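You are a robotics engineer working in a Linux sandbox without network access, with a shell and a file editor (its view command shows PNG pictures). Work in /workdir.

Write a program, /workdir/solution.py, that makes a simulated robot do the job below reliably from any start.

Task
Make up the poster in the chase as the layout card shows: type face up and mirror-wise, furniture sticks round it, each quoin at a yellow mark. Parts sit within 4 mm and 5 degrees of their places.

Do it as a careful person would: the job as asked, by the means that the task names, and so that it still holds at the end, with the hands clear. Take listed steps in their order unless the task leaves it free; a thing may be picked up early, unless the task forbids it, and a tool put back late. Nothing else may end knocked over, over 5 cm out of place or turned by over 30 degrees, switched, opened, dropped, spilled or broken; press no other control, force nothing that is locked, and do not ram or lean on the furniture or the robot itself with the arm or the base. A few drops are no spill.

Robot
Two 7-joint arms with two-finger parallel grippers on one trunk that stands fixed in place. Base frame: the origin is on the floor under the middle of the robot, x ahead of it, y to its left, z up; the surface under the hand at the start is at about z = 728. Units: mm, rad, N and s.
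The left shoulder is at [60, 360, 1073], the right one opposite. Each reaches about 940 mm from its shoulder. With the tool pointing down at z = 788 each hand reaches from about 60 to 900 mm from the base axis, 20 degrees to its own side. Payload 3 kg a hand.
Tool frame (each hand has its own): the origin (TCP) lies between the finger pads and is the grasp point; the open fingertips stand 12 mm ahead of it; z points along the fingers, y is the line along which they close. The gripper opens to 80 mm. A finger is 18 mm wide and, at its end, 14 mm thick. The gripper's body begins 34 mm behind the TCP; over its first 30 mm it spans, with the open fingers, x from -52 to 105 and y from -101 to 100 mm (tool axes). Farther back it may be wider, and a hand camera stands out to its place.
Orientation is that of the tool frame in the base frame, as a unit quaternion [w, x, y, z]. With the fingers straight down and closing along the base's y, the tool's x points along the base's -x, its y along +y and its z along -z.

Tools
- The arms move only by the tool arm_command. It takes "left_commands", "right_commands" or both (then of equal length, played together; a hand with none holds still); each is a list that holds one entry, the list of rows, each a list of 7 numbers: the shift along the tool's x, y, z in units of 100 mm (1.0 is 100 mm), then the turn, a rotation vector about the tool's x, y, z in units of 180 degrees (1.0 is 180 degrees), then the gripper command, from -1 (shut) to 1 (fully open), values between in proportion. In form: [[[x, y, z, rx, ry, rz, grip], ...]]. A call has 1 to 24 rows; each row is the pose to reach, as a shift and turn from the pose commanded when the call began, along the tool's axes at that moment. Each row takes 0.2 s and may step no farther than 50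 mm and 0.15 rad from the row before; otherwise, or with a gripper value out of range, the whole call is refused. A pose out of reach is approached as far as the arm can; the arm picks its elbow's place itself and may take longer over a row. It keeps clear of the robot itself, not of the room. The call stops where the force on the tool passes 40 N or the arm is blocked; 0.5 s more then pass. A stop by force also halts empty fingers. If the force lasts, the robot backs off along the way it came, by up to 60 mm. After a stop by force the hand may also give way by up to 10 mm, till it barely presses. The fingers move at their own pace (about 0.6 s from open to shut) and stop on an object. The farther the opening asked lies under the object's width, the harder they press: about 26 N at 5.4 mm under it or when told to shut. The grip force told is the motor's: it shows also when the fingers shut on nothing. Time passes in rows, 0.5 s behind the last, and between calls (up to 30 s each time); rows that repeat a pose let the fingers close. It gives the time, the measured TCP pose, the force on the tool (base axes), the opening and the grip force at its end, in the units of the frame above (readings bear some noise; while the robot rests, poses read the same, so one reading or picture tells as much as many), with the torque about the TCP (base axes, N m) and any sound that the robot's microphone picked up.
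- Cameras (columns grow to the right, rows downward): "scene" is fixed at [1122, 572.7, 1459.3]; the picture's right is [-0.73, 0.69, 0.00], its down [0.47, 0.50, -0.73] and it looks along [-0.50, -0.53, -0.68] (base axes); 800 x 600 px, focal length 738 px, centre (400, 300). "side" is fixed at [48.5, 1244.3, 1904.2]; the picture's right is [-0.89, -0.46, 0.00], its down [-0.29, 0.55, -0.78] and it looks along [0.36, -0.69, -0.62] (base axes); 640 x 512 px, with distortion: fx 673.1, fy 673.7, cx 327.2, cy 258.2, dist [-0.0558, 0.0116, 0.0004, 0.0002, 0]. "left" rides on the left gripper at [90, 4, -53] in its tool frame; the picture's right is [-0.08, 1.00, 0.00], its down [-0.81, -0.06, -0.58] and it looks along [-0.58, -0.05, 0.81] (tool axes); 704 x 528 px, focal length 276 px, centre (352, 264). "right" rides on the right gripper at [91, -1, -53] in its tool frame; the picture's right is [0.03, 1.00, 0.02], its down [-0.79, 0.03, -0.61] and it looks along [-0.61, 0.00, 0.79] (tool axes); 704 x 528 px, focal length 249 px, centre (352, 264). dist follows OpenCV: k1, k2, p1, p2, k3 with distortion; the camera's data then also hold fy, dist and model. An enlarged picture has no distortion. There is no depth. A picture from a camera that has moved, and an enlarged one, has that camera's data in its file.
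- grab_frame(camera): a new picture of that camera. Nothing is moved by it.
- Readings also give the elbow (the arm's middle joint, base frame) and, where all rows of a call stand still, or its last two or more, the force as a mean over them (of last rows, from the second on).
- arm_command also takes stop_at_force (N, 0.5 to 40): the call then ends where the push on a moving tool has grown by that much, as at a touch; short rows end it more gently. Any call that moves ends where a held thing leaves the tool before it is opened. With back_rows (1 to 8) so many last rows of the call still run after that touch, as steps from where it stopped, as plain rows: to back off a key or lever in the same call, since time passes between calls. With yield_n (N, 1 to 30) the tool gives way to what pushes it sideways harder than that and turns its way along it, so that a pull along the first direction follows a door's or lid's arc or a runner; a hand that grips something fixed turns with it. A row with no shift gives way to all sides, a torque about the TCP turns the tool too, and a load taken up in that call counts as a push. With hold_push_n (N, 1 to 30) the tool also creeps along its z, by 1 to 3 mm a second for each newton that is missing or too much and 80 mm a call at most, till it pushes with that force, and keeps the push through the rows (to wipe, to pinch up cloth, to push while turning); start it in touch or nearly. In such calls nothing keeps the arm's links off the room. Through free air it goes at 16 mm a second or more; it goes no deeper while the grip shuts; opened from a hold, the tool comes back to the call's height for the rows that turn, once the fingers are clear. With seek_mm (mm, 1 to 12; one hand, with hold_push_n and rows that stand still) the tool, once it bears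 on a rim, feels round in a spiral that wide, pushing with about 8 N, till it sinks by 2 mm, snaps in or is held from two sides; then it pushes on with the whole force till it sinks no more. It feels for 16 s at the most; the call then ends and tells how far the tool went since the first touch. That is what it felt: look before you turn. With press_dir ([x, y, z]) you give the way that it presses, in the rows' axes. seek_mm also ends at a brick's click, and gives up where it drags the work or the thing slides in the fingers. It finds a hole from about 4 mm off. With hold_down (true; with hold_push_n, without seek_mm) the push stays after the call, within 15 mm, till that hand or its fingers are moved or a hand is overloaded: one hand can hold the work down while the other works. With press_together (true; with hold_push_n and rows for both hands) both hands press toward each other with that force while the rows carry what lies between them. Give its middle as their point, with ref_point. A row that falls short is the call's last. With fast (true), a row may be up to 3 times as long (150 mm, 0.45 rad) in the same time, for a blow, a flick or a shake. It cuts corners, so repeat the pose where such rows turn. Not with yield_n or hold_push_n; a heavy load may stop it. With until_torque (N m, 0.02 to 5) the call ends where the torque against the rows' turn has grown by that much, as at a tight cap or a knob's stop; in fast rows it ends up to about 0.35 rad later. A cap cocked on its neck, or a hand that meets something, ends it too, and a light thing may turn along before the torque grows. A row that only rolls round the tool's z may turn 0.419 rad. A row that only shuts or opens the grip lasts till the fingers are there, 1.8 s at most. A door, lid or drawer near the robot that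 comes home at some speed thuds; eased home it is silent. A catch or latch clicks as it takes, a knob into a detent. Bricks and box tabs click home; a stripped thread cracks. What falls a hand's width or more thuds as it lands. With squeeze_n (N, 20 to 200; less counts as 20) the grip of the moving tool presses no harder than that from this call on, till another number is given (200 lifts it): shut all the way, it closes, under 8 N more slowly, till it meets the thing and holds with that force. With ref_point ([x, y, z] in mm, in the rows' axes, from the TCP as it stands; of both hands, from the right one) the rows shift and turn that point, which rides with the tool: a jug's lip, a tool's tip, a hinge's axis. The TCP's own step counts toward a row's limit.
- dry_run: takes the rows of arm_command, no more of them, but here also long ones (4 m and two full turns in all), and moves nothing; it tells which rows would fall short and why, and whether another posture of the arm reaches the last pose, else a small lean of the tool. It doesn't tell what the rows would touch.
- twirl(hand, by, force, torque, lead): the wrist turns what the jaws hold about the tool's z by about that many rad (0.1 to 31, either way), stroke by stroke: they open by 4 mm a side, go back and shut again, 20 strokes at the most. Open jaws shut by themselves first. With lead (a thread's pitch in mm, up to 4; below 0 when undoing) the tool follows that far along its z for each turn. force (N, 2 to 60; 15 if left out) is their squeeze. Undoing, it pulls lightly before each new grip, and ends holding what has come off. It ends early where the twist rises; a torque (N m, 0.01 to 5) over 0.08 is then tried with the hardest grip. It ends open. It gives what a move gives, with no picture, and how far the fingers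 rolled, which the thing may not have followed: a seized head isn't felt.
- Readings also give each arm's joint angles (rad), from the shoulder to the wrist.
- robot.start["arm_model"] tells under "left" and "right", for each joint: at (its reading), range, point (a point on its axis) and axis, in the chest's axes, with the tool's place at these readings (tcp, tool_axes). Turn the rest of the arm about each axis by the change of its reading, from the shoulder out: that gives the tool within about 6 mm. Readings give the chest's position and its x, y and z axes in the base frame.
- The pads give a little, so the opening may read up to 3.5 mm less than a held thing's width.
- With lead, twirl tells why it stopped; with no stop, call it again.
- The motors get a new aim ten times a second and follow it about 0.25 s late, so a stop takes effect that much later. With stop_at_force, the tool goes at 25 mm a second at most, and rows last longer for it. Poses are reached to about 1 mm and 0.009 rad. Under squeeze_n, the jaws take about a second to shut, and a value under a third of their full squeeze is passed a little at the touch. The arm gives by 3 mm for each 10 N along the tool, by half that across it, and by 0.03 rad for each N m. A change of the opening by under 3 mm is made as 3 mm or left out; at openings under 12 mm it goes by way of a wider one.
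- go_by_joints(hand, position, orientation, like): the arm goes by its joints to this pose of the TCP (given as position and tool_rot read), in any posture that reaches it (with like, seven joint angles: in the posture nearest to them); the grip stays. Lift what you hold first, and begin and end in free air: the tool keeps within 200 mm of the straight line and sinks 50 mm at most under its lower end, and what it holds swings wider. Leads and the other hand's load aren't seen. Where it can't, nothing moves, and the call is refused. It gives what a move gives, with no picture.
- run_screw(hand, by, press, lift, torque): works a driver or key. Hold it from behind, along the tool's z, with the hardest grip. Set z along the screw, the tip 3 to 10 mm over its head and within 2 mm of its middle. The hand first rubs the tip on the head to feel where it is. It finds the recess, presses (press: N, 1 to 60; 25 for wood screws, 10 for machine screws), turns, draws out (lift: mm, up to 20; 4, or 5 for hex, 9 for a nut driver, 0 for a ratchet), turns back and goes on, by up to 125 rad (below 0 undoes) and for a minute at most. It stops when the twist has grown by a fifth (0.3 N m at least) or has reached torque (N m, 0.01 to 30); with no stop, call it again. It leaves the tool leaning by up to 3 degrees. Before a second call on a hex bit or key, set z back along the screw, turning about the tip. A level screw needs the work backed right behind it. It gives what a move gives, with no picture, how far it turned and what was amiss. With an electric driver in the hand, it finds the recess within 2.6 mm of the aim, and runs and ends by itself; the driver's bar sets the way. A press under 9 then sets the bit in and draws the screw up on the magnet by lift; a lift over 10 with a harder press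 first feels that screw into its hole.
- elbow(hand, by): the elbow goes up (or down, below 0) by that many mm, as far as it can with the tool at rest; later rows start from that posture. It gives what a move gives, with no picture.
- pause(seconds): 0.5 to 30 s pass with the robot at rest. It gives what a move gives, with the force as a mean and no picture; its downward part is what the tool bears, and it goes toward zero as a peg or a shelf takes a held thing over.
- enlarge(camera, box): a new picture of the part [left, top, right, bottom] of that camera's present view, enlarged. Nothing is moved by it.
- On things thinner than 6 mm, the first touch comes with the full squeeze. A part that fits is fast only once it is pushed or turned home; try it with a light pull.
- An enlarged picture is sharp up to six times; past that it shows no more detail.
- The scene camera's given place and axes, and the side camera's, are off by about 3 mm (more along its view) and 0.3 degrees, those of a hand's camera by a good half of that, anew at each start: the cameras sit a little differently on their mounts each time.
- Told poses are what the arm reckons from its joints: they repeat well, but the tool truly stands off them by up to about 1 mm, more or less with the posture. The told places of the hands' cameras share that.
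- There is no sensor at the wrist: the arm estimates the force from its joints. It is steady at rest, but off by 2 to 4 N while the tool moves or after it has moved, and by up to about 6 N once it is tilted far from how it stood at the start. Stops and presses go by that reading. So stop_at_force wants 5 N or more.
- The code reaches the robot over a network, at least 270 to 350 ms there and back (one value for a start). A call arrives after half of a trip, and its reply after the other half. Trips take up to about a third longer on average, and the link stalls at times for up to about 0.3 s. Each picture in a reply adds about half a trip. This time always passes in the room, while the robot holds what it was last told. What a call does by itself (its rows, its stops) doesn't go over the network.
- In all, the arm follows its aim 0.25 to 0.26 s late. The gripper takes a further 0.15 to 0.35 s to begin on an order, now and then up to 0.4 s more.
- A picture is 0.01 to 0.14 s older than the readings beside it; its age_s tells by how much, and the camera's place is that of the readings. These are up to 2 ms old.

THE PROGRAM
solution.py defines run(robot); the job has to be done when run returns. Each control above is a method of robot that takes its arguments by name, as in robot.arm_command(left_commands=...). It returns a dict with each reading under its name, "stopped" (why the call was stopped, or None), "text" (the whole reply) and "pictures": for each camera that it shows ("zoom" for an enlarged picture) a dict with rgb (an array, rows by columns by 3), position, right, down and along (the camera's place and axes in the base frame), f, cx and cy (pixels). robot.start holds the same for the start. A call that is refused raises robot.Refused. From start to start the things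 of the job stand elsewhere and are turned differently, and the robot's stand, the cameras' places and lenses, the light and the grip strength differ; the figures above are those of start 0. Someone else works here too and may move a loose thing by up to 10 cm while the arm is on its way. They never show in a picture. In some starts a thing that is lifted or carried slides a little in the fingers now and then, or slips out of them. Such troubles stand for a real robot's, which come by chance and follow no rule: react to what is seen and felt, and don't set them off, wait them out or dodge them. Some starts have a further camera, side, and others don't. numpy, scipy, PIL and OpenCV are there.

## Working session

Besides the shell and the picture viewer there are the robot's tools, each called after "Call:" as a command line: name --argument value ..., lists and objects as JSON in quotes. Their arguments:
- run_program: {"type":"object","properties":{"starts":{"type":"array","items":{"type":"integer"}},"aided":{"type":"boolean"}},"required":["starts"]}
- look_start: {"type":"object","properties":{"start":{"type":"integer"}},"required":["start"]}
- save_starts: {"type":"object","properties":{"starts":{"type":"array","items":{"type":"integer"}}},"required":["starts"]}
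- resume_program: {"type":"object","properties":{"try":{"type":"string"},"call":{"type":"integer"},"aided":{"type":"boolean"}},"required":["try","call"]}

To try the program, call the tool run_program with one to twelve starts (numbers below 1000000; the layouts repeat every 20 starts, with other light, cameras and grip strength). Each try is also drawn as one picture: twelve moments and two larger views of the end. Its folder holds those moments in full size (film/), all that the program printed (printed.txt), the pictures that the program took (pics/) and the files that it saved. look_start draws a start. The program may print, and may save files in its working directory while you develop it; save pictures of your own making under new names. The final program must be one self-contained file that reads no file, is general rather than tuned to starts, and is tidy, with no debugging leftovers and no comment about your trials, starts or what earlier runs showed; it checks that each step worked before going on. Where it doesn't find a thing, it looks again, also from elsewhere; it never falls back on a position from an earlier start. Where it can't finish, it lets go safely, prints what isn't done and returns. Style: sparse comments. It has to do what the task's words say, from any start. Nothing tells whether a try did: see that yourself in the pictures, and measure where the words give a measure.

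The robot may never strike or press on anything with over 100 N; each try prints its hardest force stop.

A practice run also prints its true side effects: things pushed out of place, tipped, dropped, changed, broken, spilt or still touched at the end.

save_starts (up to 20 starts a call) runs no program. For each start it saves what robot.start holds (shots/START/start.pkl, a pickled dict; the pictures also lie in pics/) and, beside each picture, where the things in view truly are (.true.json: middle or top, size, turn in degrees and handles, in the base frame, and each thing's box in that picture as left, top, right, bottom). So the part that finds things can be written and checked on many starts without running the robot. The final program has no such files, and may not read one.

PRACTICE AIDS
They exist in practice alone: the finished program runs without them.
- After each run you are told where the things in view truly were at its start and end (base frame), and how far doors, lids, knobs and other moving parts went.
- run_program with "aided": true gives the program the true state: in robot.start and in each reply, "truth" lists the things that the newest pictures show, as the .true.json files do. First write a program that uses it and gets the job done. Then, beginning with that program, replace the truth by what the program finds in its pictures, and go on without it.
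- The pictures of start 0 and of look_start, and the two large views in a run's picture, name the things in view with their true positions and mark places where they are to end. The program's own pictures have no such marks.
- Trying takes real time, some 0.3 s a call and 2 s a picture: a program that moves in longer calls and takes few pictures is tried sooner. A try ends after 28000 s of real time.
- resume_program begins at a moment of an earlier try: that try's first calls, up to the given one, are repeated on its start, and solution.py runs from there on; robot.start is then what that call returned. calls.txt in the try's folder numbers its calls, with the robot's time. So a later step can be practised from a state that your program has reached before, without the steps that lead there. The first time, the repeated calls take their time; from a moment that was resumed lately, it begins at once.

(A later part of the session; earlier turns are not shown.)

```bash
cd /workdir && sed -n 620,1130p solution.py
```

```text
        self.f, self.extent = picture["f"], np.array(picture["rgb"].shape[1::-1])
        self.load, self.hold, self.span, self.trail = None, None, 0, []

    def read(self, reply):
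        turn = Rotation.from_quat(np.roll(reply[self.name + "_tool_rot"], -1))
        self.pose = Pose(reply[self.name + "_position"], turn.as_matrix())
        self.width, self.joints = reply[self.name + "_grip_width"], reply[self.name + "_joint angles"]

    def posture(self, tool):
        """With the elbow up: the stretch to the wrist, the last joint's turn from mid-range, and the wrist's bend."""
        x, y, z = tool.R.T
        flange, elbow = tool.p - WRIST_TO_TCP * z - self.shoulder, np.zeros(3)
        for _ in range(3):
            out = unit(flange - elbow - (flange - elbow) @ z * z)
            wrist = flange - WRIST_OFFSET * out
            stretch, along = norm(wrist), unit(wrist)
            foot = (stretch ** 2 + UPPER_ARM ** 2 - FOREARM ** 2) / (2 * stretch)
            elbow = foot * along + np.sqrt(max(UPPER_ARM ** 2 - foot ** 2, 0)) * unit(Z - along[2] * along)
        roll = wrap(np.arctan2(-out @ y, -out @ x) + self.side * np.pi / 4)
        return stretch, roll, (flange - elbow) @ unit(flange - flange @ z * z) / FOREARM

    def reaches(self, tool):
        stretch, roll, bend = self.posture(tool)
        return 190 < stretch < 708 and abs(roll) < 2.72 and bend > 0.35 and self.side * tool.p[1] > -230

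    def line(self, start, end, step, turn_step=0.13):
        """Poses along a straight way, turning the way round that the wrist allows."""
        (yaw, lean), (last_yaw, last_lean) = yaw_and_lean(start), yaw_and_lean(end)
        before, after = (self.posture(tool)[1] + np.arctan2(*(tool.p - self.shoulder)[1::-1])
                         for tool in (start, end))
        turn = after - before + wrap(last_yaw - yaw - after + before)
        count = 1 + int(max(norm(end.p - start.p) / step, (abs(turn) + norm(last_lean - lean)) / turn_step))
        return [tool_pose(start.p + k * (end.p - start.p), yaw + k * turn, lean + k * (last_lean - lean))
                for k in np.arange(1, count + 1) / count]

    def play(self, poses, **options):
        """Runs the poses as rows; gives the reason if the robot stopped early."""
        for first in range(0, len(poses), 24):
            batch = poses[first:first + 24]
            steps = [self.aim.inv() @ pose for pose in batch]
            rows = [np.r_[step.p / 100, rotvec(step.R) / np.pi, self.opening / 40 - 1].tolist() for step in steps]
            reply = self.robot.arm_command(**{self.name + "_commands": [rows]}, **options)
            self.read(reply)
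            # Rows count from the robot's own aim, which is not told: it is estimated from the readings.
            miss, twist = self.pose.p - batch[-1].p, rotvec(self.pose.R @ batch[-1].R.T)
            astray = norm(miss) > 2 or norm(twist) > 0.02
            self.readings = 0 if reply["stopped"] else 1 if astray else min(self.readings + 1, 5)
            self.aim = batch[-1].moved(miss / max(self.readings, 1), twist / max(self.readings, 1))
            if reply["stopped"] or norm(miss) > 12 or norm(twist) > 0.1:
                self.cramped = not reply["stopped"]
                return reply["stopped"] or "the arm fell short"
            if astray and poses[first + 24:]:
                return self.play(self.line(self.aim, batch[-1], 10) + poses[first + 24:], **options)
        return None

    def move(self, *targets, step=45, **options):
        legs = zip([self.aim, *targets], targets)
        poses = [pose for start, end in legs for pose in self.line(start, end, step)]
        self.trail = [self.aim] + poses
        return self.play(poses + poses[-1:] if step > 10 else poses, **options)

    def go(self, *targets, step=45, **options):
        stopped = self.move(*targets, step=step, **options)
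        if stopped or self.load and not self.holds():
            raise Setback(stopped or "the part slipped")

    def wound_up(self):
        return abs(self.joints[0]) > 2.0 or self.joints[1] < -0.45

    def unwind(self):
        """Goes home by the joints, which brings the elbow back over the shoulder."""
        self.cramped, like = False, [-0.23, 0.15, 0.0, 2.06, 0.0, 0.93, -0.23]
        self.read(self.robot.go_by_joints(hand=self.name, position=self.home.p.tolist(),
                                          orientation=[0.0, 0.0, 1.0, 0.0], like=like))
        self.aim, self.readings = self.pose, 0

    def rebase(self):
        """Counts the next move from where the tool stands: going on the same way, friction keeps its offset."""
        self.aim = self.pose

    def feel(self, target, step=1.8):
        """Creeps to the target; true if something was met on the way."""
        stopped = self.move(target, step=step, stop_at_force=8)
        if self.load and not self.holds():
            raise Setback("the part slipped")
        return bool(stopped)

    def holds(self):
        return self.width > self.span - 4

    def grip(self, opening):
        self.opening = float(np.clip(opening, 0, 80))
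        self.play([self.aim] * 3)

    def clasp(self, width):
        self.span = width
        self.grip(width - 6)
        return -3.5 < self.width - width < 2

    def unload(self):
        self.load.leads, self.load = [tool @ self.hold for tool in [self.pose] + self.trail], None

    def boxes(self, tool, opening, margin):
        return ([box.grown(margin).at(tool) for box in finger_boxes(opening)]
                + [box.grown(3).at(tool) for box in HAND])

    def look(self, points):
        """A picture of as much of the points' surroundings as the hand's camera sees."""
        local = (self.pose @ self.mount).inv()(points)
        pixels = self.extent / 2 + self.f * local[:, :2] / np.maximum(local[:, 2:], 5)
        low, high = np.clip(pixels.min(0), 0, self.extent - 120), np.clip(pixels.max(0), 120, self.extent)
        box = [int(edge) for edge in (*low, *np.maximum(high, low + 120))]
        picture = self.robot.enlarge(camera=self.name, box=box)["pictures"]["zoom"]
        screens = [box.grown(1).at(self.pose) for box in finger_boxes(self.width) + PALM]
        return View(picture["rgb"], camera_pose(picture) @ self.correction, picture["f"],
                    [picture["cx"] - 0.5, picture["cy"] - 0.5], screens, self.grey)


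def camera_pose(picture):
    axes = np.transpose([picture["right"], picture["down"], picture["along"]])
    return Pose(picture["position"], rot(rotvec(axes)))


# ---------------------------------------------------------------- what lies on the bench

NEAR = (3, 3, 0.6, 0.003, 0.003, 0.1)
CLOSE_REACH, FAR_REACH = (1.8, 1.2, 0.8, 0.8), (4, 3, 2, 1.2, 0.8, 0.8)


class Part:
    def __init__(self, kind):
        self.shape, self.pose, self.stuck = SHAPES[kind], None, 0
        self.leads, self.failed, self.shoves, self.spots = [], [], [], []

    @property
    def box(self):
        return self.shape.box.at(self.pose)

    def lose(self):
        self.pose, self.leads = None, [self.pose]

    def resisted(self, shift):
        return any(norm(start - self.pose.p) < 3 and way @ unit(shift) > 0.9 for start, way in self.shoves)

    def twin_of(self, goal):
        """The one of the goal's symmetric twins that is turned most like this part."""
        return min(self.shape.twins(goal), key=lambda twin: norm(rotvec(twin.R @ self.pose.R.T)))

    def off(self, goal):
        return norm((self.pose.p - goal.p)[:2]), abs(rotvec(self.twin_of(goal).R @ self.pose.R.T)[2])


class Bench:
    def __init__(self):
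        self.chase, self.card, self.ground, self.table = None, None, None, 728.0
        self.parts = [Part(kind) for kind in STOCK]

    def known(self, *but):
        return [part for part in self.parts if part.pose and part not in but]

    def floors(self):
        table = Box.between([0, -1500, self.table - 100], [2000, 1500, self.table])
        return [table] + ([BED.at(self.chase)] if self.chase else [])

    def fixtures(self):
        things = (CHASE, self.chase), (CARD, self.card)
        return [box.at(pose) for shape, pose in things if pose for box in shape.screens]

    def standing(self, *but):
        return self.fixtures() + [part.box for part in self.known(*but)]

    def obstacles(self, *but):
        card = [CARD.screens[0].grown(4).at(self.card)] if self.card else []
        return self.floors() + card + self.standing(*but)

    def screens(self, *but):
        return self.fixtures() + [box.at(part.pose) for part in self.known(*but) for box in part.shape.screens]

    def screens_round(self, box, *but):
        return [other.grown(-0.5) for other in self.screens(*but)
                if norm(other.pose.p - box.pose.p) < norm(other.half) + norm(box.half) + 30]

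    def exposure(self, shape, pose, views, screens):
        """Which of the points seen on a part's top are warm, and the largest share of the top in one view."""
        up = np.abs(pose.R[2]).argmax()
        points = np.array(list(itertools.product((-0.4, -0.2, 0, 0.2, 0.4), repeat=2)))
        points = pose(np.insert(points, up, 0.5 * np.sign(pose.R[2, up]), 1) * shape.size)
        seen = [view.warm(points)[view.open_to(points, screens)] for view in views]
        return np.concatenate(seen), max(map(len, seen)) / len(points)

    def belief(self, shape, pose, views, screens):
        warm, share = self.exposure(shape, pose, views, screens)
        if share < 0.4 or (shape.long and warm.mean() < 0.7):
            return 0.0
        nut = nut_seen(pose, views, screens) if shape.kind == "quoin" else 0
        return support(shape, pose, views, screens) + min(0.1 * nut, 0.3 * nut)

    def chase_in(self, views, screens=()):
        screens = [*screens, *(part.box for part in self.known())]
        chase = fit(CHASE, self.chase, views, (1, 1, 0.7, 0.001, 0.001, 0.005), screens=screens)
        return chase if support(CHASE, chase, views, screens) > 0.45 else None

    def refit_chase(self, view, screens=()):
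        """Shifts the chase, and all in it, to where this hand sees it in its present posture."""
        chase = self.chase_in([view], screens)
        if chase:
            for part in self.known():
                part.pose = chase @ self.chase.inv() @ part.pose if self.in_chase(part.pose) else part.pose
            self.chase = chase
        return bool(chase)

    def align(self, views):
        """Makes the views agree with each other on the chase; false if none shows it where it was."""
        seen = [self.chase_in([view]) for view in views]
        for view, chase in zip(views, seen):
            view.camera = self.chase @ chase.inv() @ view.camera if chase else view.camera
        return any(seen)

    def in_chase(self, pose):
        x, y, _ = self.chase.inv()(pose.p)
        return 0 < x < INNER_X and 0 < y < INNER_Y

    def settled(self, shape, pose):
        """The nearest pose that lies flat on the table or the bed."""
        axis, level = np.abs(pose.R[2]).argmax(), self.chase.p[2] if self.in_chase(pose) else self.table
        return pose.moved((level + shape.size[axis] / 2 - pose.p[2]) * Z,
                          turn_between(pose.R[:, axis] * np.sign(pose.R[2, axis]), Z))

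    def lies_flat(self, part):
        flat = part.shape.box.at(self.settled(part.shape, part.pose))
        return np.abs(flat.corners() - part.box.corners())[:, 2].max() < 2.5

    def stands(self, part):
        return self.lies_flat(part) and part.shape.uprightness(part.pose.R[2]) > 0.9

    def refresh(self, views, centre, radius, doubted=None):
        """Measures anew the parts round `centre` that the views show well; those not there count as lost."""
        for part in self.known():
            shape = part.shape
            if (norm(part.pose.p - centre) > radius + shape.size[0] / 2
                    or self.exposure(shape, part.pose, views, self.screens_round(part.box, part))[1] < 0.7):
                continue
            start = self.settled(shape, part.pose) if self.lies_flat(part) else part.pose
            part.lose()
            rated = [self.rate(shape, start, views, NEAR, reaches) for reaches in (CLOSE_REACH, FAR_REACH)]
            guesses = [(pose, FAR_REACH) for pose in shape.lookalikes(start) if self.has_room(shape, pose)]
            if max(entry[0] for entry in rated) < 0.82:
                guesses += [(start.moved(rot_z(start.yaw + k * np.pi / 4) @ X * off), CLOSE_REACH)
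                            for k in range(8) for off in ((3, 5.5, 8) if part is doubted else (3,))]
            rated += [self.rate(shape, pose, views, NEAR, reaches, -0.04) for pose, reaches in guesses]
            rated = [(belief - 0.03 * max(self.overlap(shape, pose) - 1, 0), shape, pose) for belief, _, pose in rated]
            self.adopt([part], rated, 0.68 if part is doubted else 0.55, 4)

    def rate(self, shape, pose, views, freedom, reaches=FAR_REACH, bonus=0.0):
        screens = self.screens_round(shape.box.at(pose))
        pose = fit(shape, pose, views, freedom, reaches, screens)
        return self.belief(shape, pose, views, screens) + bonus, shape, pose

    def adopt(self, parts, rated, least, overlap=2.0):
        """Gives the lost ones among the parts the best rated poses for which there is room."""
        for belief, shape, pose in sorted(rated, key=lambda entry: -entry[0]):
            lost = [part for part in parts if part.shape is shape and not part.pose]
            if lost and belief > least and self.has_room(shape, pose, overlap):
                lost[0].pose = pose

    def overlap(self, shape, pose):
        return -clearance([shape.box.at(pose)], self.floors() + self.standing())

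    def has_room(self, shape, pose, overlap=2.0):
        return self.overlap(shape, pose) < overlap

    def sightings(self, shape, up, views):
        """Rated poses, anywhere in the views, that lie flat on the table or the bed with direction `up` on top."""
        guesses = []
        for view in views:
            for score, pose in search(shape, up, view, view.on_level(view.extent / 2, self.table + 2), 260, 8):
                level = self.chase.p[2] if self.in_chase(pose) else self.table
                pose.p = view.on_level(view.project(pose.p), level + np.abs(up) @ shape.size / 2)
                if score > 0.6 and self.has_room(shape, pose, 4):
                    guesses.append((score, pose))
        return [self.rate(shape, pose.moved(turn=half * Z), views, FLAT)
                for _, pose in sorted(guesses, key=lambda entry: -entry[0])[:12] for half in (0, np.pi)]

    def scan(self, views):
        """Looks for the lost parts that stand face up. The rule comes last: any long edge left over resembles it."""
        for kinds, least in ((set(SHAPES) - {"rule"}, 0.62), ({"rule"}, 0.5)):
            shapes = dict.fromkeys(part.shape for part in self.parts if not part.pose and part.shape.kind in kinds)
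            rated = [entry for shape in shapes for entry in self.sightings(shape, Z, views)]
            self.adopt(self.parts, [(belief, shape, self.settled(shape, pose)) for belief, shape, pose in rated], least)

    def suspects(self, shape, views):
        rated = [entry for up in attitudes(shape, 1, 1) for entry in self.sightings(shape, up, views)]
        return [pose for belief, _, pose in sorted(rated, key=lambda entry: -entry[0])[:8] if belief > 0.45]

    def scan_tumbled(self, part, lead, views):
        """Rates poses near the lead, any way up, also tilted or on top of other things; adopts a clear match."""
        def weigh(pose):
            # Lying flat is likelier than lying tilted, and a bare side is more easily matched than the face.
            bonus = 0.07 * shape.uprightness(pose.R[2]) - 0.06
            free = self.rate(shape, pose, views, FREE, (5, 4, 4, 3, 2, 1.5, 1, 0.8), bonus)
            flat = self.rate(shape, self.settled(shape, free[2]), views, FLAT, CLOSE_REACH, bonus + 0.06)
            return [entry for entry in (free, flat) if self.has_room(*entry[1:], 2.5)]

        shape, centre = part.shape, lead.p
        screens, rated = self.screens_round(Box(Pose(centre), [130] * 3)), weigh(lead)
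        for ups, seen_by, radius in ((attitudes(shape, 1, 1), views, 130), (attitudes(shape, 2, 3), views[:1], 60),
                                     (attitudes(shape, 2, 3), views[1:], 60)):
            guesses = []
            for up, view, level in itertools.product(ups, seen_by, (3, 24)):
                for score, pose in search(shape, up, view, np.r_[centre[:2], self.table + level], radius, 4):
                    if self.has_room(shape, pose, 9) and self.exposure(shape, pose, [view], ())[0].any():
                        guesses.append((score, pose, view))
            for _, pose, view in sorted(guesses, key=lambda entry: -entry[0])[:30]:
                along = [pose.moved(unit(view.camera.p - pose.p) * lift) for lift in range(-12, 13, 3)]
                rated += weigh(max(along, key=lambda guess: support(shape, guess, views, screens, slack=1.5)))
            for (_, _, pose), turn in itertools.product(sorted(rated, key=lambda entry: -entry[0])[:2], QUARTER_TURNS):
                if np.abs(np.abs(turn) @ shape.size - shape.size).max() < 9:
                    rated += weigh(pose @ Pose(R=turn))
            self.adopt([part], rated, 0.76, 2.5)
            if part.pose:
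                break
        return rated


QUARTER_TURNS = Rotation.create_group("O").as_matrix()


def attitudes(shape, extent, most):
    """Directions in a part that may point up: those to lattice points with at most `most` coordinates off zero."""
    ups = []
    for point in itertools.product(range(-extent, extent + 1), repeat=3):
        up = unit(np.array(point) * [0.3 if shape.long else 1, 1, 1])
        fresh = all(other @ turn @ up < 0.995 for other in ups for turn in shape.symmetries)
        if fresh and 0 < np.count_nonzero(point) <= most and np.abs(up) @ shape.size < 70:
            ups.append(up)
    return ups


# ---------------------------------------------------------------- planning

class Grasp:
    """The tool's pose in a part's frame: as it closes, and once the pads have squared the part."""

    def __init__(self, cost, width, tool, skew):
        self.cost, self.width, self.tool = cost, width, tool
        self.approach = tool @ Pose(R=rot(skew * X))

    def resembles(self, other):
        return norm(self.tool.p - other.tool.p) < 5 and np.trace(self.approach.R @ other.approach.R.T) > 2.9


@functools.cache
def pinches(shape, across, top, top_sign):
    size, along, found = shape.size, 3 - across - top, []
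    z, long = -top_sign * np.eye(3)[top], size[along] == MEASURE
    offsets = [offset for offset in ((0, 20, -20, 38, -38, 55, -55) if long else (0, 3, -3, 8, -8, 15, -15))
               if abs(offset) < size[along] / 2 - 3]
    depths = (9, 7.5, 6.3, 13) if size[top] > 20 else (9, 7, 4.5)
    for sign, offset, depth, lean, skew in itertools.product(
            (1, -1), offsets, depths, (0, 0.2, -0.2, 0.42, -0.42, 0.7, 0.87), (0, 0.26, -0.26)):
        y = sign * np.eye(3)[across]
        pad = Pose(offset * np.eye(3)[along] + z * (depth - size[top] / 2), np.c_[np.cross(y, z), y, z])
        out_of_sight = size[along] / 2 - pad.p @ pad.R[:, 0] > 85
        cost = (abs(offset) * (0.12 if long else 0.5) + 0.87 * max(9 - depth, 0) ** 1.3 + 0.2 * max(depth - 9, 0)
                + 25 * abs(lean) + 80 * abs(skew) + 2 * out_of_sight)
        if depth - abs(skew) * size[across] / 2 > 3.6:
            found.append(Grasp(cost, size[across], pad @ Pose(R=rot(lean * Y)) @ Pose(-TIP * Z), skew))
    return found


def grasps(part):
    """Ways to pinch the part from above, the plainest first; those that failed on it come later."""
    up, found = part.pose.R[2], []
    for across, top in itertools.permutations(range(3), 2):
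        if part.shape.size[across] < 60 and abs(up[top]) > 0.55:
            found += [(grasp.cost + 25 * sum(map(grasp.resembles, part.failed)), grasp)
                      for grasp in pinches(part.shape, across, top, np.sign(up[top]))]
    return sorted(found, key=lambda entry: entry[0])


def opening_for(arm, part, grasp, obstacles, margin=1.2):
    """The opening at which the hand gets to this grasp untouched, or None."""
    tool = part.pose @ grasp.approach
    if arm.reaches(tool):
        for opening in (grasp.width + 10, grasp.width + 5):
            boxes = arm.boxes(tool, opening, margin) + arm.boxes(tool, grasp.width, margin / 2)[:2]
            if standoff(boxes, obstacles, -tool.R[:, 2]) < 0:
                return opening
    return None


def entry_for(shape, goal, standing, wanted=2):
    """The pose beside the goal at which a part goes down most clear of its neighbours, and that clearance."""
    steps = np.arange(-5, 5.1, 0.25)
    shifts = np.array(list(itertools.product(steps, steps, [0]))) @ rot_z(goal.yaw).T
    box = shape.box.at(goal)
    near = [other for other in standing if clearance([box], [other]) < 10]
    if not near:
        return goal, 10.0
    gaps = clearance([box], near, shifts)
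    best = np.argmax(np.minimum(gaps, wanted) - 0.1 * norm(shifts))
    return goal.moved(shifts[best]), gaps[best]


def release_height(arm, tool, width, entry, goal, obstacles, margin=1.0):
    """How far over the goal a part must be let go, for the fingers to stay above its neighbours."""
    boxes = arm.boxes(entry @ tool, width, margin) + arm.boxes(goal @ tool, width + 4, margin)
    return max(standoff(boxes, obstacles), 0.3)


def dipped(arm, tool, width, goal, obstacles):
    """The goal tilted so that a stick held at one end is let go with the other on the bed."""
    offset = tool(TIP * Z)[0]
    if abs(offset) < 30:
        return goal
    slope = release_height(arm, tool, width, goal, goal, obstacles) / (abs(offset) + (MEASURE - FINGER_WIDE) / 2)
    rise = np.sign(offset) * slope * goal.R[:, 0]
    tilted = goal.moved(-FURNITURE_HIGH / 2 * rise, np.cross(rise, Z))
    far_end = release_height(arm, tool, width, tilted, tilted, obstacles) - slope * MEASURE / 2
    return tilted if far_end > -1 else goal


def shortfall(bench, slot):
    """How far toward the foot a part must be set down from its slot, for the hand to stay off the card."""
    goal, card = (bench.chase @ slot.packed).moved(10 * Z), [CARD.screens[0].at(bench.card)]
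    tools = [goal @ grasp.tool for across in (0, 1) if slot.shape.size[across] < 60
             for grasp in pinches(slot.shape, across, 2, 1) if not grasp.cost]
    return max(min(standoff([box.grown(7).at(tool) for box in HAND], card, -bench.chase.R @ Y) for tool in tools), 0)


def plan_setting(bench, arms, part, goal):
    """The cheapest (cost, arm, grasp, goal) that takes the part straight to its place, or None."""
    obstacles, best = bench.obstacles(part), None
    shift = entry_for(part.shape, goal, bench.standing(part))[0].p - goal.p
    for cost, grasp in grasps(part):
        if cost > min(best[0] if best else 24, 24):
            break
        for arm, twin in itertools.product(arms, part.shape.twins(goal)):
            tool = twin @ grasp.tool
            opening = tool.R[2, 2] < -0.95 and arm.reaches(tool) and opening_for(arm, part, grasp, obstacles)
            if opening:
                rest = dipped(arm, grasp.tool, grasp.width, twin, obstacles)
                heights = [release_height(arm, grasp.tool, grasp.width, rest.moved(shift), rest, obstacles, margin)
                           for margin in (1.0, 1.8, 2.8)]
                # A narrow stick that falls far may bounce onto its side.
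                bounce = 1.2 * max(heights[0] - 7.7, 0) * (part.shape.kind == "narrow")
                total = (cost + np.mean(heights) + bounce + 0.01 * norm(part.pose.p - arm.shoulder)
                         + 0.4 * (grasp.width + 10 - opening))
                if heights[0] < 18 and (not best or total < best[0]):
                    best = total, arm, grasp, twin
    return best


def resting(bench, shape, up, spot=(500, 0), yaw=0):
    return Pose([*spot, bench.table + np.abs(up) @ shape.size / 2], rot_z(yaw) @ with_on_top(up))


def attitude_for(bench, arm, shape, tool, width):
    """The best (cost, up) for laying down a part so held. It may be let go tilted, to settle by itself."""
    options = []
    for face, tilt in itertools.product([*np.eye(3), *-np.eye(3)], (0, 0.15, 0.3, 0.42)):
        up = rot(tilt * unit(np.cross(tool.R[:, 2], face))) @ face
        if abs(face @ tool.R[:, 1]) < 0.3 and up @ tool.R[:, 2] < -0.55:
            options.append((300 * (1 - shape.uprightness(face)) + 60 * tilt, up))
    for cost, up in sorted(options, key=lambda option: option[0]):
        if standoff(arm.boxes(resting(bench, shape, up) @ tool, width, 1), bench.floors()[:1]) < 0:
            return cost, up
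    return np.inf, -tool.R[:, 2]


def free_spots(bench, part, near):
    """Places on the table that are clear of all other things, the handiest first."""
    spots = np.array([(x, y, 0) for x in range(420, 780, 20) for y in range(-460, 461, 20)
                      if cv2.pointPolygonTest(bench.ground, (x, y), True) > 15], float)
    room = clearance([Box(Pose((bench.table + 10) * Z), [1, 1, 40])], bench.standing(part), spots)
    cost = norm((spots - near)[:, :2]) + 0.5 * norm(spots - [520, 0, 0]) - 4 * np.minimum(room, 80)
    cost += sum(200 * (norm(spots[:, :2] - used) < 50) for used in part.spots)
    return [spots[k, :2] for k in np.argsort(cost) if room[k] > 24]


def righting_grasps(bench, arm, part):
    """The grasps with which a toppled part can be laid down again a quarter turn nearer to face up."""
    limit = 300 * (0.5 - part.shape.uprightness(part.pose.R[2]))
    return [grasp for _, grasp in grasps(part)
            if limit > 0 and attitude_for(bench, arm, part.shape, grasp.tool, grasp.width)[0] < limit]


def spot_for(bench, arms, arm, part, tool, width, up, near):
    """Where to lay down the part so held: with room all round, and if possible where it is easy to take up again."""
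    def handy(pose, hands):
        laid.pose = bench.settled(part.shape, pose)
        onward = (opening_for(other, laid, grasp, widened) for grasp in righting for other in arms)
        return all(any(other.reaches(hand) for other in arms) for hand in hands) and (not righting or any(onward))

    obstacles, spots, laid = bench.obstacles(part)[1:], free_spots(bench, part, near.p), Part(part.shape.kind)
    laid.pose = bench.settled(part.shape, resting(bench, part.shape, up))
    righting, widened = righting_grasps(bench, arm, laid), bench.floors()[:1] + [box.grown(5) for box in obstacles]
    for room, spot in itertools.product((24, 10, 6), spots):
        poses = [resting(bench, part.shape, up, spot, yaw) for yaw in np.arange(12) * np.pi / 6]
        for pose in sorted(poses, key=lambda pose: -np.trace(pose.R @ near.R.T)):
            box = part.shape.box.at(pose)
            if (arm.reaches(pose @ tool) and standoff([box.grown(room)], obstacles) < 0
                    and all(cv2.pointPolygonTest(bench.ground, corner[:2], True) > -10 for corner in box.corners())):
                again = [tool_pose(pose.p + 12 * Z, yaw_and_lean(pose @ tool)[0] + half) for half in (0, np.pi)]
                if (all(standoff(arm.boxes(hand, width + 10, 3), obstacles) < 0 for hand in [pose @ tool] + again)
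                        and (room < 10 or handy(pose, again))):
                    return pose
    return None


def plan_aside(bench, arms, part):
```

```bash
cd /workdir && sed -n 1130,1720p solution.py | cut -c1-130 | head -c 29500
```

```text
def plan_aside(bench, arms, part):
    """An (arm, grasp) that brings the part onto free ground, turned as near face up as one move can."""
    obstacles, options = bench.obstacles(part), []
    for cost, grasp in grasps(part):
        if len(options) > 5 and cost > sorted(option[0] for option in options)[5]:
            break
        able = [arm for arm in arms if opening_for(arm, part, grasp, obstacles)]
        if able:
            more, up = attitude_for(bench, able[0], part.shape, grasp.tool, grasp.width)
            options += [(cost + more + 0.01 * norm(part.pose.p - arm.shoulder), arm, grasp, up)
                        for arm in able if more < np.inf]
    for _, arm, grasp, up in sorted(options, key=lambda option: option[0])[:6]:
        if spot_for(bench, arms, arm, part, grasp.tool, grasp.width, up, part.pose):
            return arm, grasp
    return None


def plan_handover(bench, arms, part):
    """For a stick on its side: (giver, grasp, pose in the air, taker, grasp) that gives it a quarter roll."""
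    def at_end(grasp):
        return grasp.tool.p @ grasp.tool.R[:, 0] > 50 and abs(grasp.tool.R[0, 0]) > 0.999

    obstacles, spots = bench.obstacles(part), free_spots(bench, part, part.pose.p)
    seconds = [grasp for sign in (1, -1) if part.shape.uprightness(sign * Z) > 0
               for grasp in pinches(part.shape, 1, 2, sign) if at_end(grasp) and grasp.cost < 7]
    for (_, first), (giver, taker) in itertools.product(grasps(part), (arms, arms[::-1])):
        if not at_end(first) or abs(first.tool.R[2, 2]) > 0.1 or not opening_for(giver, part, first, obstacles):
            continue
        fitting = [second for second in seconds if second.tool.R[:, 0] @ first.tool.R[:, 0] < 0]
        for spot, second, yaw in itertools.product(spots + [(480, 0)], fitting, np.arange(8) * np.pi / 4):
            up = -unit(first.tool.R[:, 2] + second.tool.R[:, 2])
            pose = Pose([*spot, bench.table + 90], rot_z(yaw) @ with_on_top(up))
            gives, takes = pose @ first.tool, pose @ second.tool
            if (giver.side * (gives(-WRIST_TO_TCP * Z) - takes(-WRIST_TO_TCP * Z))[1] > 270 and giver.reaches(gives)
                    and taker.reaches(takes) and taker.reaches(takes @ Pose(-100 * Z))
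                    and standoff(giver.boxes(gives, 40, 3) + taker.boxes(takes, 80, 3), obstacles) < -5):
                return giver, first, pose, taker, second
    return None


def heading(box):
    return np.arctan2(*max(box.pose.R.T * box.half[:, None], key=lambda axis: norm(axis[:2]))[1::-1])


def plan_push(bench, arms, part, shift):
    """A (goal, arm, path, press) with which the shut fingers push the part by `shift`; they lean into narrow gaps."""
    obstacles, way, body = bench.obstacles(part), unit(shift), part.shape.blocks[0].at(part.pose)
    face = body.pose(body.half * min([*np.eye(3), *-np.eye(3)], key=lambda normal: way @ body.pose.R @ normal))
    bottom, top = face[2] + np.array([-1, 1]) / np.abs(body.pose.R[2] / body.half).max()
    levels = sorted(max(top - depth, bottom + 2.5) for depth in (12, 8, 4.5, 2.5))
    leans = (0, -0.35, 0.35, -0.7, 0.7)
    for level, lean, offset, quarter, arm in itertools.product(levels, leans, (0, 7, -7), (2, 0, 1, 3), arms):
        yaw = np.arctan2(way[1], way[0]) + quarter * np.pi / 2
        first = tool_pose(part.pose.p + offset * np.cross(Z, way), yaw, lean * rot_z(yaw) @ Y)
        first = first.moved((level - arm.boxes(first, 0, 0)[0].corners()[:, 2].min()) * Z)
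        touch = first.moved(-way * standoff(arm.boxes(first, 0, 0)[:2], [part.box], -way))
        first, last = touch.moved(-1.5 * way), touch.moved(shift)
        if (arm.reaches(first) and arm.reaches(last)
                and standoff(arm.boxes(first, 0, 0.8) + arm.boxes(last.moved(-2.5 * way), 0, 0.8), obstacles) < 0):
            return part.pose.moved(shift), arm, [first, last, last, last.moved(-4 * way)], 0
    return None


def plan_draw(bench, arms, part, shift):
    """Like plan_push, but the fingertips draw the part by its top, as far as friction lets them."""
    obstacles, options = bench.obstacles(part), []
    for arm, quarter, offset in itertools.product(arms, range(4), (0, 3, -3, 6, -6, 9, -9, 11, -11)):
        yaw = heading(part.box) + quarter * np.pi / 2
        first = tool_pose(part.pose.p + rot_z(yaw) @ X * offset, yaw)
        first = first.moved(standoff(arm.boxes(first, 0, 0)[:2], [part.box]) * Z)
        last = first.moved(shift + unit(shift))
        if arm.reaches(first) and arm.reaches(last):
            blocked = standoff(arm.boxes(first, 0, 0.8) + arm.boxes(last, 0, 0.8), obstacles)
            cost = abs(offset) + 4 * max(blocked, -2) - 2 * (quarter % 2) + 0.01 * norm(first.p - arm.shoulder)
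            options += [(cost, part.pose.moved(shift), arm, [first, first, last, last], 3.2)] * int(blocked < 2)
    return min(options, key=lambda option: option[0])[1:] if options else None


def plan_freeing(bench, arms, part):
    """The shortest push, or else draw, that gives the fingers room at the part; or a push off what it leans on."""
    obstacles, moved, options = bench.obstacles(part), Part(part.shape.kind), []
    plain = [grasp for cost, grasp in grasps(part) if cost < 9]
    downhill = Z if bench.lies_flat(part) else part.pose.R @ bench.settled(part.shape, part.pose).R[2]
    for distance, eighth in itertools.product((10, 18, 29, 38, 52, 70, 95), (0, 4, 2, 6, 1, 3, 5, 7)):
        shift = rot_z(heading(part.box) + eighth * np.pi / 4) @ X * distance
        way = np.outer(np.linspace(0.1, 1, 10), shift + max(-downhill @ shift, 0) * Z)
        moved.pose = part.pose.moved(way[-1] - 3 * unit(shift))
        if part.resisted(shift) or clearance([part.box], obstacles, way).min() < -1.5:
            continue
        if any(opening_for(arm, moved, grasp, obstacles) for arm in arms for grasp in plain):
            if eighth % 2 == 0 and (plan := plan_push(bench, arms, part, shift)):
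                return plan
            options.append((0, plan_draw, shift))
        elif eighth % 2 == 0 and downhill @ unit(shift) > 0.08:
            options.append((1, plan_push, shift))
    plans = (plan(bench, arms, part, shift) for _, plan, shift in sorted(options, key=lambda option: option[0]))
    return next(filter(None, plans), None)


# ---------------------------------------------------------------- the job

IN_HAND, ASKEW = (3, 0.4, 3, 0.01, 0.2, 0.015), (3, 3, 3, 0.1, 0.2, 0.05)
NEARLY = (14, 0.3)


def square(centre, half_x, half_y=None):
    return centre + np.c_[rectangle(0, 0, 2 * half_x, 2 * (half_y or half_x)), np.zeros(4)]


class Compositor:
    def __init__(self, robot):
        self.arms = [Arm(robot, "left"), Arm(robot, "right")]
        self.bench, self.slots = Bench(), []
        self.tries, self.in_doubt = collections.Counter(), False

    # -- getting about

    def cruising_height(self, arm, poses):
        obstacles, heights = self.bench.obstacles(), []
        for tool in poses:
            boxes = arm.boxes(tool, max(arm.opening, arm.width), 7)
            if arm.load:
                boxes.append(arm.load.shape.box.grown(7).at((tool @ arm.hold).moved(-4 * Z)))
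            lowest = min(box.corners()[:, 2].min() for box in boxes)
            heights.append(tool.p[2] + max(standoff(boxes, obstacles), self.bench.table + 25 - lowest))
        return max(heights)

    def travel(self, arm, target):
        """Up, across and down, as low as is clear, bending toward the robot where the card is in the way."""
        for other in self.arms:
            if other is not arm and not other.load and target is not arm.home:
                self.park(other)
        start, routes = arm.aim, []
        straight = arm.line(start, target, 30)
        for bend in (0, 50, 100, 170):
            middle = straight[len(straight) // 2].moved(-bend * X)
            poses = [start, *arm.line(start, middle, 20), *arm.line(middle, target, 20)]
            height = self.cruising_height(arm, poses)
            routes.append((max(height, min(start.p[2], target.p[2])) + 0.15 * bend, height, middle))
        _, height, middle = min(routes, key=lambda route: route[0])
        raised = [pose.moved(max(height - pose.p[2], 0) * Z) for pose in (start, middle, target)]
        arm.go(*raised, target, step=22 if arm.load else 45)

    def park(self, arm):
        if norm(arm.aim.p - arm.home.p) > 20:
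            self.travel(arm, arm.home)
        if arm.wound_up():
            arm.unwind()

    def overlook(self, arm, eye, yaw, tip, points):
        """A picture of the points from `eye`, with the camera tipped down by `tip`; None if out of reach."""
        tool = tool_pose((0, 0, 0), yaw, rot_z(yaw) @ Y * tip)
        tool = tool.moved(eye - tool(arm.mount.p))
        if not arm.reaches(tool) or self.cruising_height(arm, [tool]) > tool.p[2]:
            return None
        arm.opening = 80
        self.travel(arm, tool)
        return arm.look(points)

    def look_round(self, centre, radius, height=200):
        """Pictures of the surroundings of `centre` from three sides."""
        centre, views = np.r_[centre[:2], self.bench.table + 10], []
        arm = min(self.arms, key=lambda arm: norm(centre - arm.shoulder) + 0.3 * norm(centre - arm.aim.p))
        for x, y in ((-30, 100), (-110, 0), (-30, -100)):
            eyes = ((centre + [x - back, y * arm.side, height], 0.25 - back / 400) for back in (0, 50, 100, 160))
            looks = (self.overlook(arm, eye, 0, tip, square(centre, radius)) for eye, tip in eyes)
            views += itertools.islice(filter(None, looks), 1)
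        if not views:
            raise Setback("no hand can look there")
        if norm(centre - self.bench.chase(MIDDLE)) < 150 and not self.bench.align(views):
            self.find_chase(views)
        return views

    # -- the first look round

    def sweep(self, arm, shift=0):
        """Pictures that cover this arm's half of the bench."""
        table, views = self.bench.table, []
        for far, y in ((0, 390), (1, 390), (1, 120), (0, 120)):
            y = arm.side * (y + shift)
            eye, middle = [(480, 610)[far] - abs(shift), y, table + 350], [(470, 740)[far], y, table]
            views.append(self.overlook(arm, eye, 0, (0.45, 0.1)[far], square(middle, 170, 240)))
        return [view for view in views if view]

    def find_chase(self, views):
        levels = self.bench.table + BED_HIGH + np.arange(-21, 22, 3)
        found = [find_marked(CHASE, MARKS, view, levels, (20, 20, 10, 0.002, 0.002, 0.5)) for view in views]
        score, pose = max(found, key=lambda pair: pair[0])
        if score > 0.6:
            self.bench.chase, self.bench.table = pose, pose.p[2] - BED_HIGH

    def study_card(self, arm):
        bench = self.bench
        for x, y in ((570, 0), (570, 130), (570, -130), (500, 0), (640, 60), (640, -60)):
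            eye = np.array([x, bench.card.p[1] if bench.card else y, bench.table + 310])
            view = self.overlook(arm, eye, 0, -0.45, square([x + 300, y, bench.table], 3000))
            score, pose = find_marked(CARD, CARD_MARKS, view, [bench.table], (20, 20, 4, 0.01, 0.01, 0.5))
            if score > 0.55:
                view = arm.look(pose(CARD.points))
                bench.card = fit(CARD, pose, [view], (2, 2, 2, 0.005, 0.005, 0.01))
                lines = read_card(bench.card, view)
                if lines:
                    self.slots = forme(lines)
                    return
        raise Setback("the layout card could not be read")

    def calibrate(self, arm, views):
        """Sees the chase from three sides and touches its bed, to learn how the camera sits on this hand."""
        bench = self.bench
        middle, close = bench.chase(MIDDLE), []
        for turn in (0, 1.4, 2.8):
            yaw = bench.chase.yaw + np.pi / 2 - arm.side * turn
            eye = middle + rot_z(yaw) @ [-75, 0, 165]
            close.append(self.overlook(arm, eye, yaw, 0.1, BED.grown(12).at(bench.chase).corners()))
        close = [view for view in close if view]
        if not close:
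            raise Setback(f"the {arm.name} hand can't look at the chase")
        touch = tool_pose(middle + TIP * Z, bench.chase.yaw + np.pi / 2 - arm.side * np.pi / 2)
        arm.opening = 40
        self.travel(arm, touch.moved(25 * Z))
        if not arm.feel(touch.moved(-14 * Z), 1):
            raise Setback("the bed of the chase was not felt")
        floor = arm.pose.p[2] - TIP
        arm.go(arm.aim.moved(40 * Z))
        chase, correction = calibrate(bench.chase, close, views, floor)
        if support(CHASE, chase, close) < 0.68:
            raise Setback(f"the {arm.name} hand's pictures of the chase do not agree")
        bench.chase, bench.table, arm.correction = chase, chase.p[2] - BED_HIGH, arm.correction @ correction
        patch = np.vstack([square(middle, 30), square(middle, 15)])
        arm.grey[:] = np.median([view.colours(patch) for view in close], (0, 1))

    def survey(self):
        self.recover()
        for arm in self.arms:
            self.park(arm)
        for shift in (0, -70, 70):
            sweeps = {arm: self.sweep(arm, shift) for arm in self.arms}
            self.find_chase(sum(sweeps.values(), []))
            if self.bench.chase:
                break
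        else:
            raise Setback("the chase was not found")
        self.study_card(self.arms[1])
        for arm in reversed(self.arms):
            self.calibrate(arm, sweeps[arm])
        for views in sweeps.values():
            self.bench.scan(views)
        corners = np.vstack([box.corners() for box in [BED.at(self.bench.chase)] + [p.box for p in self.bench.known()]])
        self.bench.ground = cv2.convexHull(corners[:, :2].astype(np.float32))

    # -- handling one part

    def pick(self, arm, part, grasp):
        bench, before = self.bench, part.pose
        if arm.wound_up():
            self.park(arm)
        arm.opening = 80
        self.travel(arm, (before @ grasp.approach).moved(42 * Z))
        bench.refresh([arm.look(part.box.grown([45, 45, 5]).corners())], before.p, 70)
        if not part.pose or norm(part.pose.p - before.p) > 8 or norm(rotvec(part.pose.R @ before.R.T)) > 0.2:
            raise Setback(f"the {part.shape.kind} has moved")
        part.failed.append(grasp)
        tool, opening = part.pose @ grasp.approach, opening_for(arm, part, grasp, bench.obstacles(part), 0.5)
        if not opening:
            raise Setback(f"no room for the fingers at the {part.shape.kind}")
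        back = -tool.R[:, 2]
        above = tool.moved(back * (standoff(arm.boxes(tool, 0, 6)[:2], [part.box], back)))
        above = above.moved(back * max(bench.table + TYPE_HIGH + TIP + 4 - above.p[2], 0) / back[2])
        arm.grip(opening)
        arm.go(above.moved(8 * back), above, step=12)
        arm.rebase()
        if arm.feel(tool) and norm(arm.pose.p - tool.p) > 1.5:
            part.lose()
            raise Setback(f"the fingers met something at the {part.shape.kind}")
        if not arm.clasp(grasp.width) or norm(arm.pose.p - tool.p) > 3:
            arm.grip(opening)
            part.lose()
            raise Setback(f"the {part.shape.kind} is not in the fingers")
        arm.load, arm.hold, part.pose = part, grasp.tool.inv(), None
        arm.go(arm.aim.moved(20 * Z), step=7)
        part.failed.clear()

    def refit_hold(self, arm, view):
        """Measures how the part sits in the fingers: it may have slid or swung."""
        shape, held, rated = arm.load.shape, arm.pose @ arm.hold, []
        slips = [(swing * Y, slide) for swing in (0, 0.04, -0.04, 0.15, -0.15, 0.35, -0.35)
                 for slide in (4 * Z, *np.outer(range(-8, 9, 4), X))]
        # Only a thick part can hang askew between the pads, and then it does so clearly.
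        if arm.span > 10:
            slips += [(roll * X, sink * Z) for roll in (0.1, -0.1, 0.2, -0.2, 0.3, -0.3) for sink in (0, 3)]
        for turn, slide in slips:
            guess = arm.pose @ Pose(slide + 8 * Z, rot(turn)) @ Pose(-8 * Z) @ arm.hold
            pose = fit(shape, guess, [view], ASKEW if turn[0] else IN_HAND, (3, 3, 2, 1.2, 0.8, 0.8), axes=arm.pose.R)
            turned = rotvec(pose.R @ held.R.T) @ arm.pose.R
            doubt = 0.004 * norm(pose.p - held.p) + 0.15 * norm(turned) + 0.06 * bool(turn[0])
            if not turn[0] or abs(turned[0]) > 0.08:
                rated.append((support(shape, pose, [view]) - doubt, visible_edges(shape, pose, view)[3].sum(), pose))
        # A pose that shows few edges is matched more easily, and counts for less.
        score, _, pose = max(rated, key=lambda entry: entry[0] * entry[1] ** 0.4)
        if score < 0.5 or not arm.holds():
            raise Setback(f"the {shape.kind} is not seen in the fingers")
        arm.hold = arm.pose.inv() @ pose

    def hover(self, arm, goal):
        """Carries the part over the goal and measures both in one picture; gives the goal as seen from there."""
        bench, box, chase = self.bench, arm.load.shape.box, self.bench.chase
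        tool = entry_for(arm.load.shape, goal, bench.standing())[0] @ arm.hold.inv()
        self.travel(arm, tool.moved((self.cruising_height(arm, [tool]) - tool.p[2]) * Z))
        view = arm.look(np.vstack([box.grown(10).at(arm.pose @ arm.hold).corners(), square(goal.p, 70)]))
        self.refit_hold(arm, view)
        if bench.in_chase(goal) and not bench.refit_chase(view, [box.grown(1).at(arm.pose @ arm.hold)]):
            raise Setback("the chase is not where it was")
        return bench.chase @ chase.inv() @ goal

    def lower(self, arm, pose):
        """Lets the held part down to the pose; false if it catches on the way."""
        tool = pose @ arm.hold.inv()
        boxes = [arm.load.shape.box.grown(4).at(pose)] + arm.boxes(tool, arm.span, 3)
        clear = max(standoff(boxes, self.bench.obstacles()), 3)
        arm.go(tool.moved(max(arm.aim.p[2] - tool.p[2], clear + 6) * Z), step=10)
        arm.go(tool.moved((clear + 6) * Z), tool.moved(clear * Z), step=4)
        arm.rebase()
        arm.feel(tool)
        return arm.pose.p[2] < tool.p[2] + 1.8

    def set_down(self, arm, goal, pushes=()):
        """Puts the held part at the goal, pushing it up to its neighbours in the given chase directions."""
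        bench, part = self.bench, arm.load
        for aside in (0, 0.6, -0.6, 1.2, -1.2):
            goal = self.hover(arm, goal)
            rest = dipped(arm, arm.hold.inv(), arm.span, goal, bench.obstacles())
            entries = [entry_for(part.shape, rest, bench.standing(), wanted) for wanted in (2, 3.5)]
            heights = [release_height(arm, arm.hold.inv(), arm.span, entry, rest, bench.obstacles())
                       for entry, _ in entries]
            wider = int(heights[1] < heights[0] - 2)
            (entry, gap), height = entries[wider], heights[wider]
            if gap < -0.3 or height > 20:
                raise Setback(f"no way in for the {part.shape.kind}")
            entry = entry.moved(bench.chase.R @ [aside, -aside, height])
            if self.lower(arm, entry):
                break
        else:
            raise Setback(f"the {part.shape.kind} does not go down")
        tool = entry @ arm.hold.inv()
        for push in pushes:
            way = bench.chase.R @ push
            tool = tool.moved(((goal.p - entry.p) @ way - 0.3) * way)
            # Pressed across the line of the jaws, the part would swing in them.
            pressed = tool.moved((0.6 + 1.1 * abs(way @ tool.R[:, 1])) * way)
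            arm.go(pressed, pressed, tool, step=1.2)
        part.pose, arm.load = bench.settled(part.shape, arm.pose @ arm.hold), None
        arm.grip(arm.span + 4)
        self.withdraw(arm, part)

    def withdraw(self, arm, part):
        """Lifts the hand off the part and checks how it and its neighbours lie."""
        arm.go(arm.aim.moved(20 * Z), step=7)
        arm.opening = 80
        arm.go(arm.aim.moved(35 * Z), step=12)
        view = arm.look(np.vstack([part.box.grown(20).corners(), square(part.pose.p, 80)]))
        if self.bench.in_chase(part.pose):
            self.bench.refit_chase(view)
        self.bench.refresh([view], part.pose.p, 80, part)

    # -- putting things right

    def lay_aside(self, arm):
        bench, part, tool = self.bench, arm.load, arm.hold.inv()
        up = attitude_for(bench, arm, part.shape, tool, arm.span)[1]
        pose = spot_for(bench, self.arms, arm, part, tool, arm.span, up, arm.pose @ arm.hold)
        if not pose:
            raise Setback(f"no free place for the {part.shape.kind}")
        part.spots.append(pose.p[:2])
        self.set_down(arm, pose)

    def let_go(self, arm):
        """Lowers the held part by feel, over free ground if the arm gets there."""
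        for spot in free_spots(self.bench, arm.load, arm.home.p)[:1]:
            self.attempt(self.travel, arm, tool_pose([*spot, self.bench.table + 90], 0))
        room = -standoff(arm.boxes(arm.aim, arm.span + 6, 3), self.bench.obstacles())
        arm.feel(arm.aim.moved(-room * Z))
        arm.unload()
        arm.grip(arm.span + 6)
        arm.go(arm.aim.moved(55 * Z), step=10)

    def hand_over(self, part, giver, first, pose, taker, second):
        self.pick(giver, part, first)
        self.travel(giver, pose @ first.tool)
        self.refit_hold(giver, giver.look(part.shape.box.grown(30).at(pose).corners()))
        tool = giver.pose @ giver.hold @ second.tool
        taker.opening = 80
        try:
            self.travel(taker, tool.moved([0, 180 * taker.side, 90]))
            taker.go(tool @ Pose(-45 * Z), step=15)
            view = taker.look(part.shape.box.grown(30).at(pose).corners())
            tool = fit(part.shape, giver.pose @ giver.hold, [view], (2, 2, 2, 0.02, 0.02, 0.02),
                       screens=giver.boxes(giver.pose, giver.width, 1)) @ second.tool
            taker.grip(second.width + 16)
            if taker.feel(tool) or not taker.clasp(second.width):
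                taker.grip(second.width + 16)
                raise Setback(f"the {part.shape.kind} was not handed over")
            giver.load, taker.load, taker.hold = None, part, second.tool.inv()
            giver.grip(first.width + 16)
        finally:
            free = giver if taker.load else taker
            free.move(free.aim @ Pose(-45 * Z), free.aim.moved([0, 180 * free.side, 90]), step=12)
            self.park(free)

    def slide(self, part, goal, arm, path, press):
        arm.opening = 0
        self.travel(arm, path[0].moved(36 * Z))
        arm.go(path[0].moved(28 * Z), step=4)
        arm.rebase()
        arm.feel(path[0].moved(-3 * press * Z))
        short = arm.pose.p[2] - path[0].p[2]
        if abs(short) > 1.5 + press:
            part.lose()
            raise Setback(f"the {part.shape.kind} is not where the fingers felt for it")
        part.shoves.append((part.pose.p, unit(goal.p - part.pose.p)))
        part.pose, self.in_doubt = goal, True
        arm.move(*(pose.moved((short - press) * Z) for pose in path), step=1.5 + norm(path[-1].p - path[0].p) / 20)
        self.withdraw(arm, part)

    def rearrange(self, part):
        """Brings a part that is in the way, has toppled or can't be gripped a step nearer to standing free."""
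        bench, arms = self.bench, self.arms
        rolled = part.shape.long and part.shape.uprightness(part.pose.R[2]) < 0.7
        if rolled and (plan := plan_handover(bench, arms, part)):
            return self.hand_over(part, *plan)
        loose, gaps = self.loose(), {other: clearance([part.box], [other.box]) for other in bench.known(part)}
        neighbours = [other for other, gap in gaps.items() if gap < (60 if other in loose else 10)]
        for other in [part] + sorted(neighbours, key=lambda other: (other not in loose, gaps[other])):
            if plan := plan_aside(bench, arms, other):
                return self.pick(plan[0], other, plan[1])
            if other in loose and (plan := plan_freeing(bench, arms, other)):
                return self.slide(other, *plan)
        part.stuck += 1
        part.lose()
        raise Setback(f"no way to take hold of the {part.shape.kind}")

    def leads(self, part, turn):
        """Where to look for a lost part: where it was last, in the chase, and at whatever resembles it from afar."""
        bench = self.bench
        yield from part.leads
        if turn > 1 or not part.leads:
            for arm in self.arms:
                views = [] if part.pose else self.sweep(arm, (0, -70, 70)[turn % 3])
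                bench.scan(views)
                yield from bench.suspects(part.shape, [] if part.pose else views)
            yield bench.chase @ Pose(MIDDLE + 10 * Z)

    def hunt(self, part):
        bench, turn, visits, rated = self.bench, self.tries[self.hunt, part], [], []
        for lead in self.leads(part, turn):
            if not part.pose and all(norm((lead.p - centre)[:2]) > 70 for centre, _ in visits):
                visits.append((lead.p, self.look_round(lead.p, 170, (260, 200, 160)[turn % 3])))
                rated += bench.scan_tumbled(part, lead, visits[-1][1])
        bench.adopt([part], rated, 0.66 if turn == 1 else 0.55, 2.5)
        for centre, views in visits:
            bench.refresh(views, centre, 110)
        if part.pose:
            self.tries[self.hunt, part] = 0

    def recover(self):
        for arm in self.arms:
            if arm.load and not arm.holds():
                arm.unload()
            if arm.aim.p[2] < self.bench.table + 75:
                arm.move(arm.aim.moved(40 * Z), step=8)
            if arm.cramped:
                arm.move(arm.aim.moved((arm.home.p[2] - arm.aim.p[2]) * (Z - 0.2 * X)), step=22)
                arm.unwind()

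    # -- the forme

    def occupant(self, slot, distance=3.2, angle=0.065):
        place = self.bench.chase @ slot.place
        for part in self.bench.known():
            close = np.less(part.off(place), (distance, angle)).all()
            if part.shape is slot.shape and close and self.bench.stands(part):
                return part
        return None

    def open_slots(self):
        return [slot for slot in self.slots if not self.occupant(slot)]

    def loose(self):
        return [part for part in self.bench.known(*map(self.occupant, self.slots)) if part.stuck < 5]

    def strays(self):
        """The loose parts that do not stand face up on the table, the topmost first."""
        return sorted((part for part in self.loose() if self.bench.in_chase(part.pose) or not self.bench.stands(part)),
                      key=lambda part: -part.pose.p[2])

    def crowding(self, slot):
        """The filled slots whose parts leave too little room in this one."""
        filled = [other for other in self.slots if self.occupant(other)]
        entry, gap = entry_for(slot.shape, self.bench.chase @ slot.packed, self.bench.standing(*self.loose()))
        return [other for other in filled if gap < min(0.35 + 0.2 * self.tries[self.fill, slot], 1.4)
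                and clearance([slot.shape.box.at(entry)], [self.occupant(other).box]) < gap + 0.4]

    def nudge(self, slot, part):
        bench = self.bench
        off = (slot.packed.p + 0.8 * sum(slot.pushes) - bench.chase.inv()(part.pose.p)) * [1, 1, 0]
        most = bench.chase.R @ (off * (np.abs(off) == np.abs(off).max()))
        plan = (plan_push(bench, self.arms, part, most) or plan_draw(bench, self.arms, part, bench.chase.R @ off)
                or plan_draw(bench, self.arms, part, most / 2))
        if not plan:
            raise Setback(f"no room for the fingers on the {slot.name}")
        self.slide(part, *plan)

    def fill(self, slot):
        bench, short = self.bench, shortfall(self.bench, slot)
        goal = bench.chase @ slot.packed.moved(-short * Y)
        parts = [part for part in self.loose() if part.shape is slot.shape]
        parts = [part for part in parts if part in self.strays()] or parts
        if entry_for(slot.shape, goal, bench.standing(*parts))[1] < -0.3:
            raise Setback(f"no room for the {slot.name}")
        plans = [(plan, part) for part in parts if (plan := plan_setting(bench, self.arms, part, goal))]
        if not plans:
            return self.rearrange(parts[self.tries[self.fill, slot] % len(parts)])
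        (_, arm, grasp, goal), part = min(plans, key=lambda entry: entry[0][0])
        self.pick(arm, part, grasp)
        self.set_down(arm, goal, slot.pushes)
        if short > 1 and part.pose:
            self.nudge(slot, part)
        if not self.occupant(slot):
            raise Setback(f"the {slot.name} is not seen in its place")

    def inspect(self):
        middle = self.bench.chase(MIDDLE)
        self.bench.refresh(self.look_round(middle, 140, 170), middle, 130)

    def chores(self):
        """What is left to do, the most pressing first, each as (tries allowed, action, its arguments...)."""
        bench, loose = self.bench, self.loose()
        for arm in self.arms:
            if arm.load:
                yield from ((2, self.lay_aside, arm), (np.inf, self.let_go, arm))
            else:
                del self.tries[self.lay_aside, arm]
        lost = [part for part in bench.parts if not part.pose]
        yield from ((1, self.hunt, part) for part in lost)
        if self.in_doubt:
            yield np.inf, self.inspect
        slots = [slot for slot in self.open_slots()
                 if self.tries[self.fill, slot] < 12 and any(part.shape is slot.shape for part in loose)]
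        strays = self.strays()
   
```

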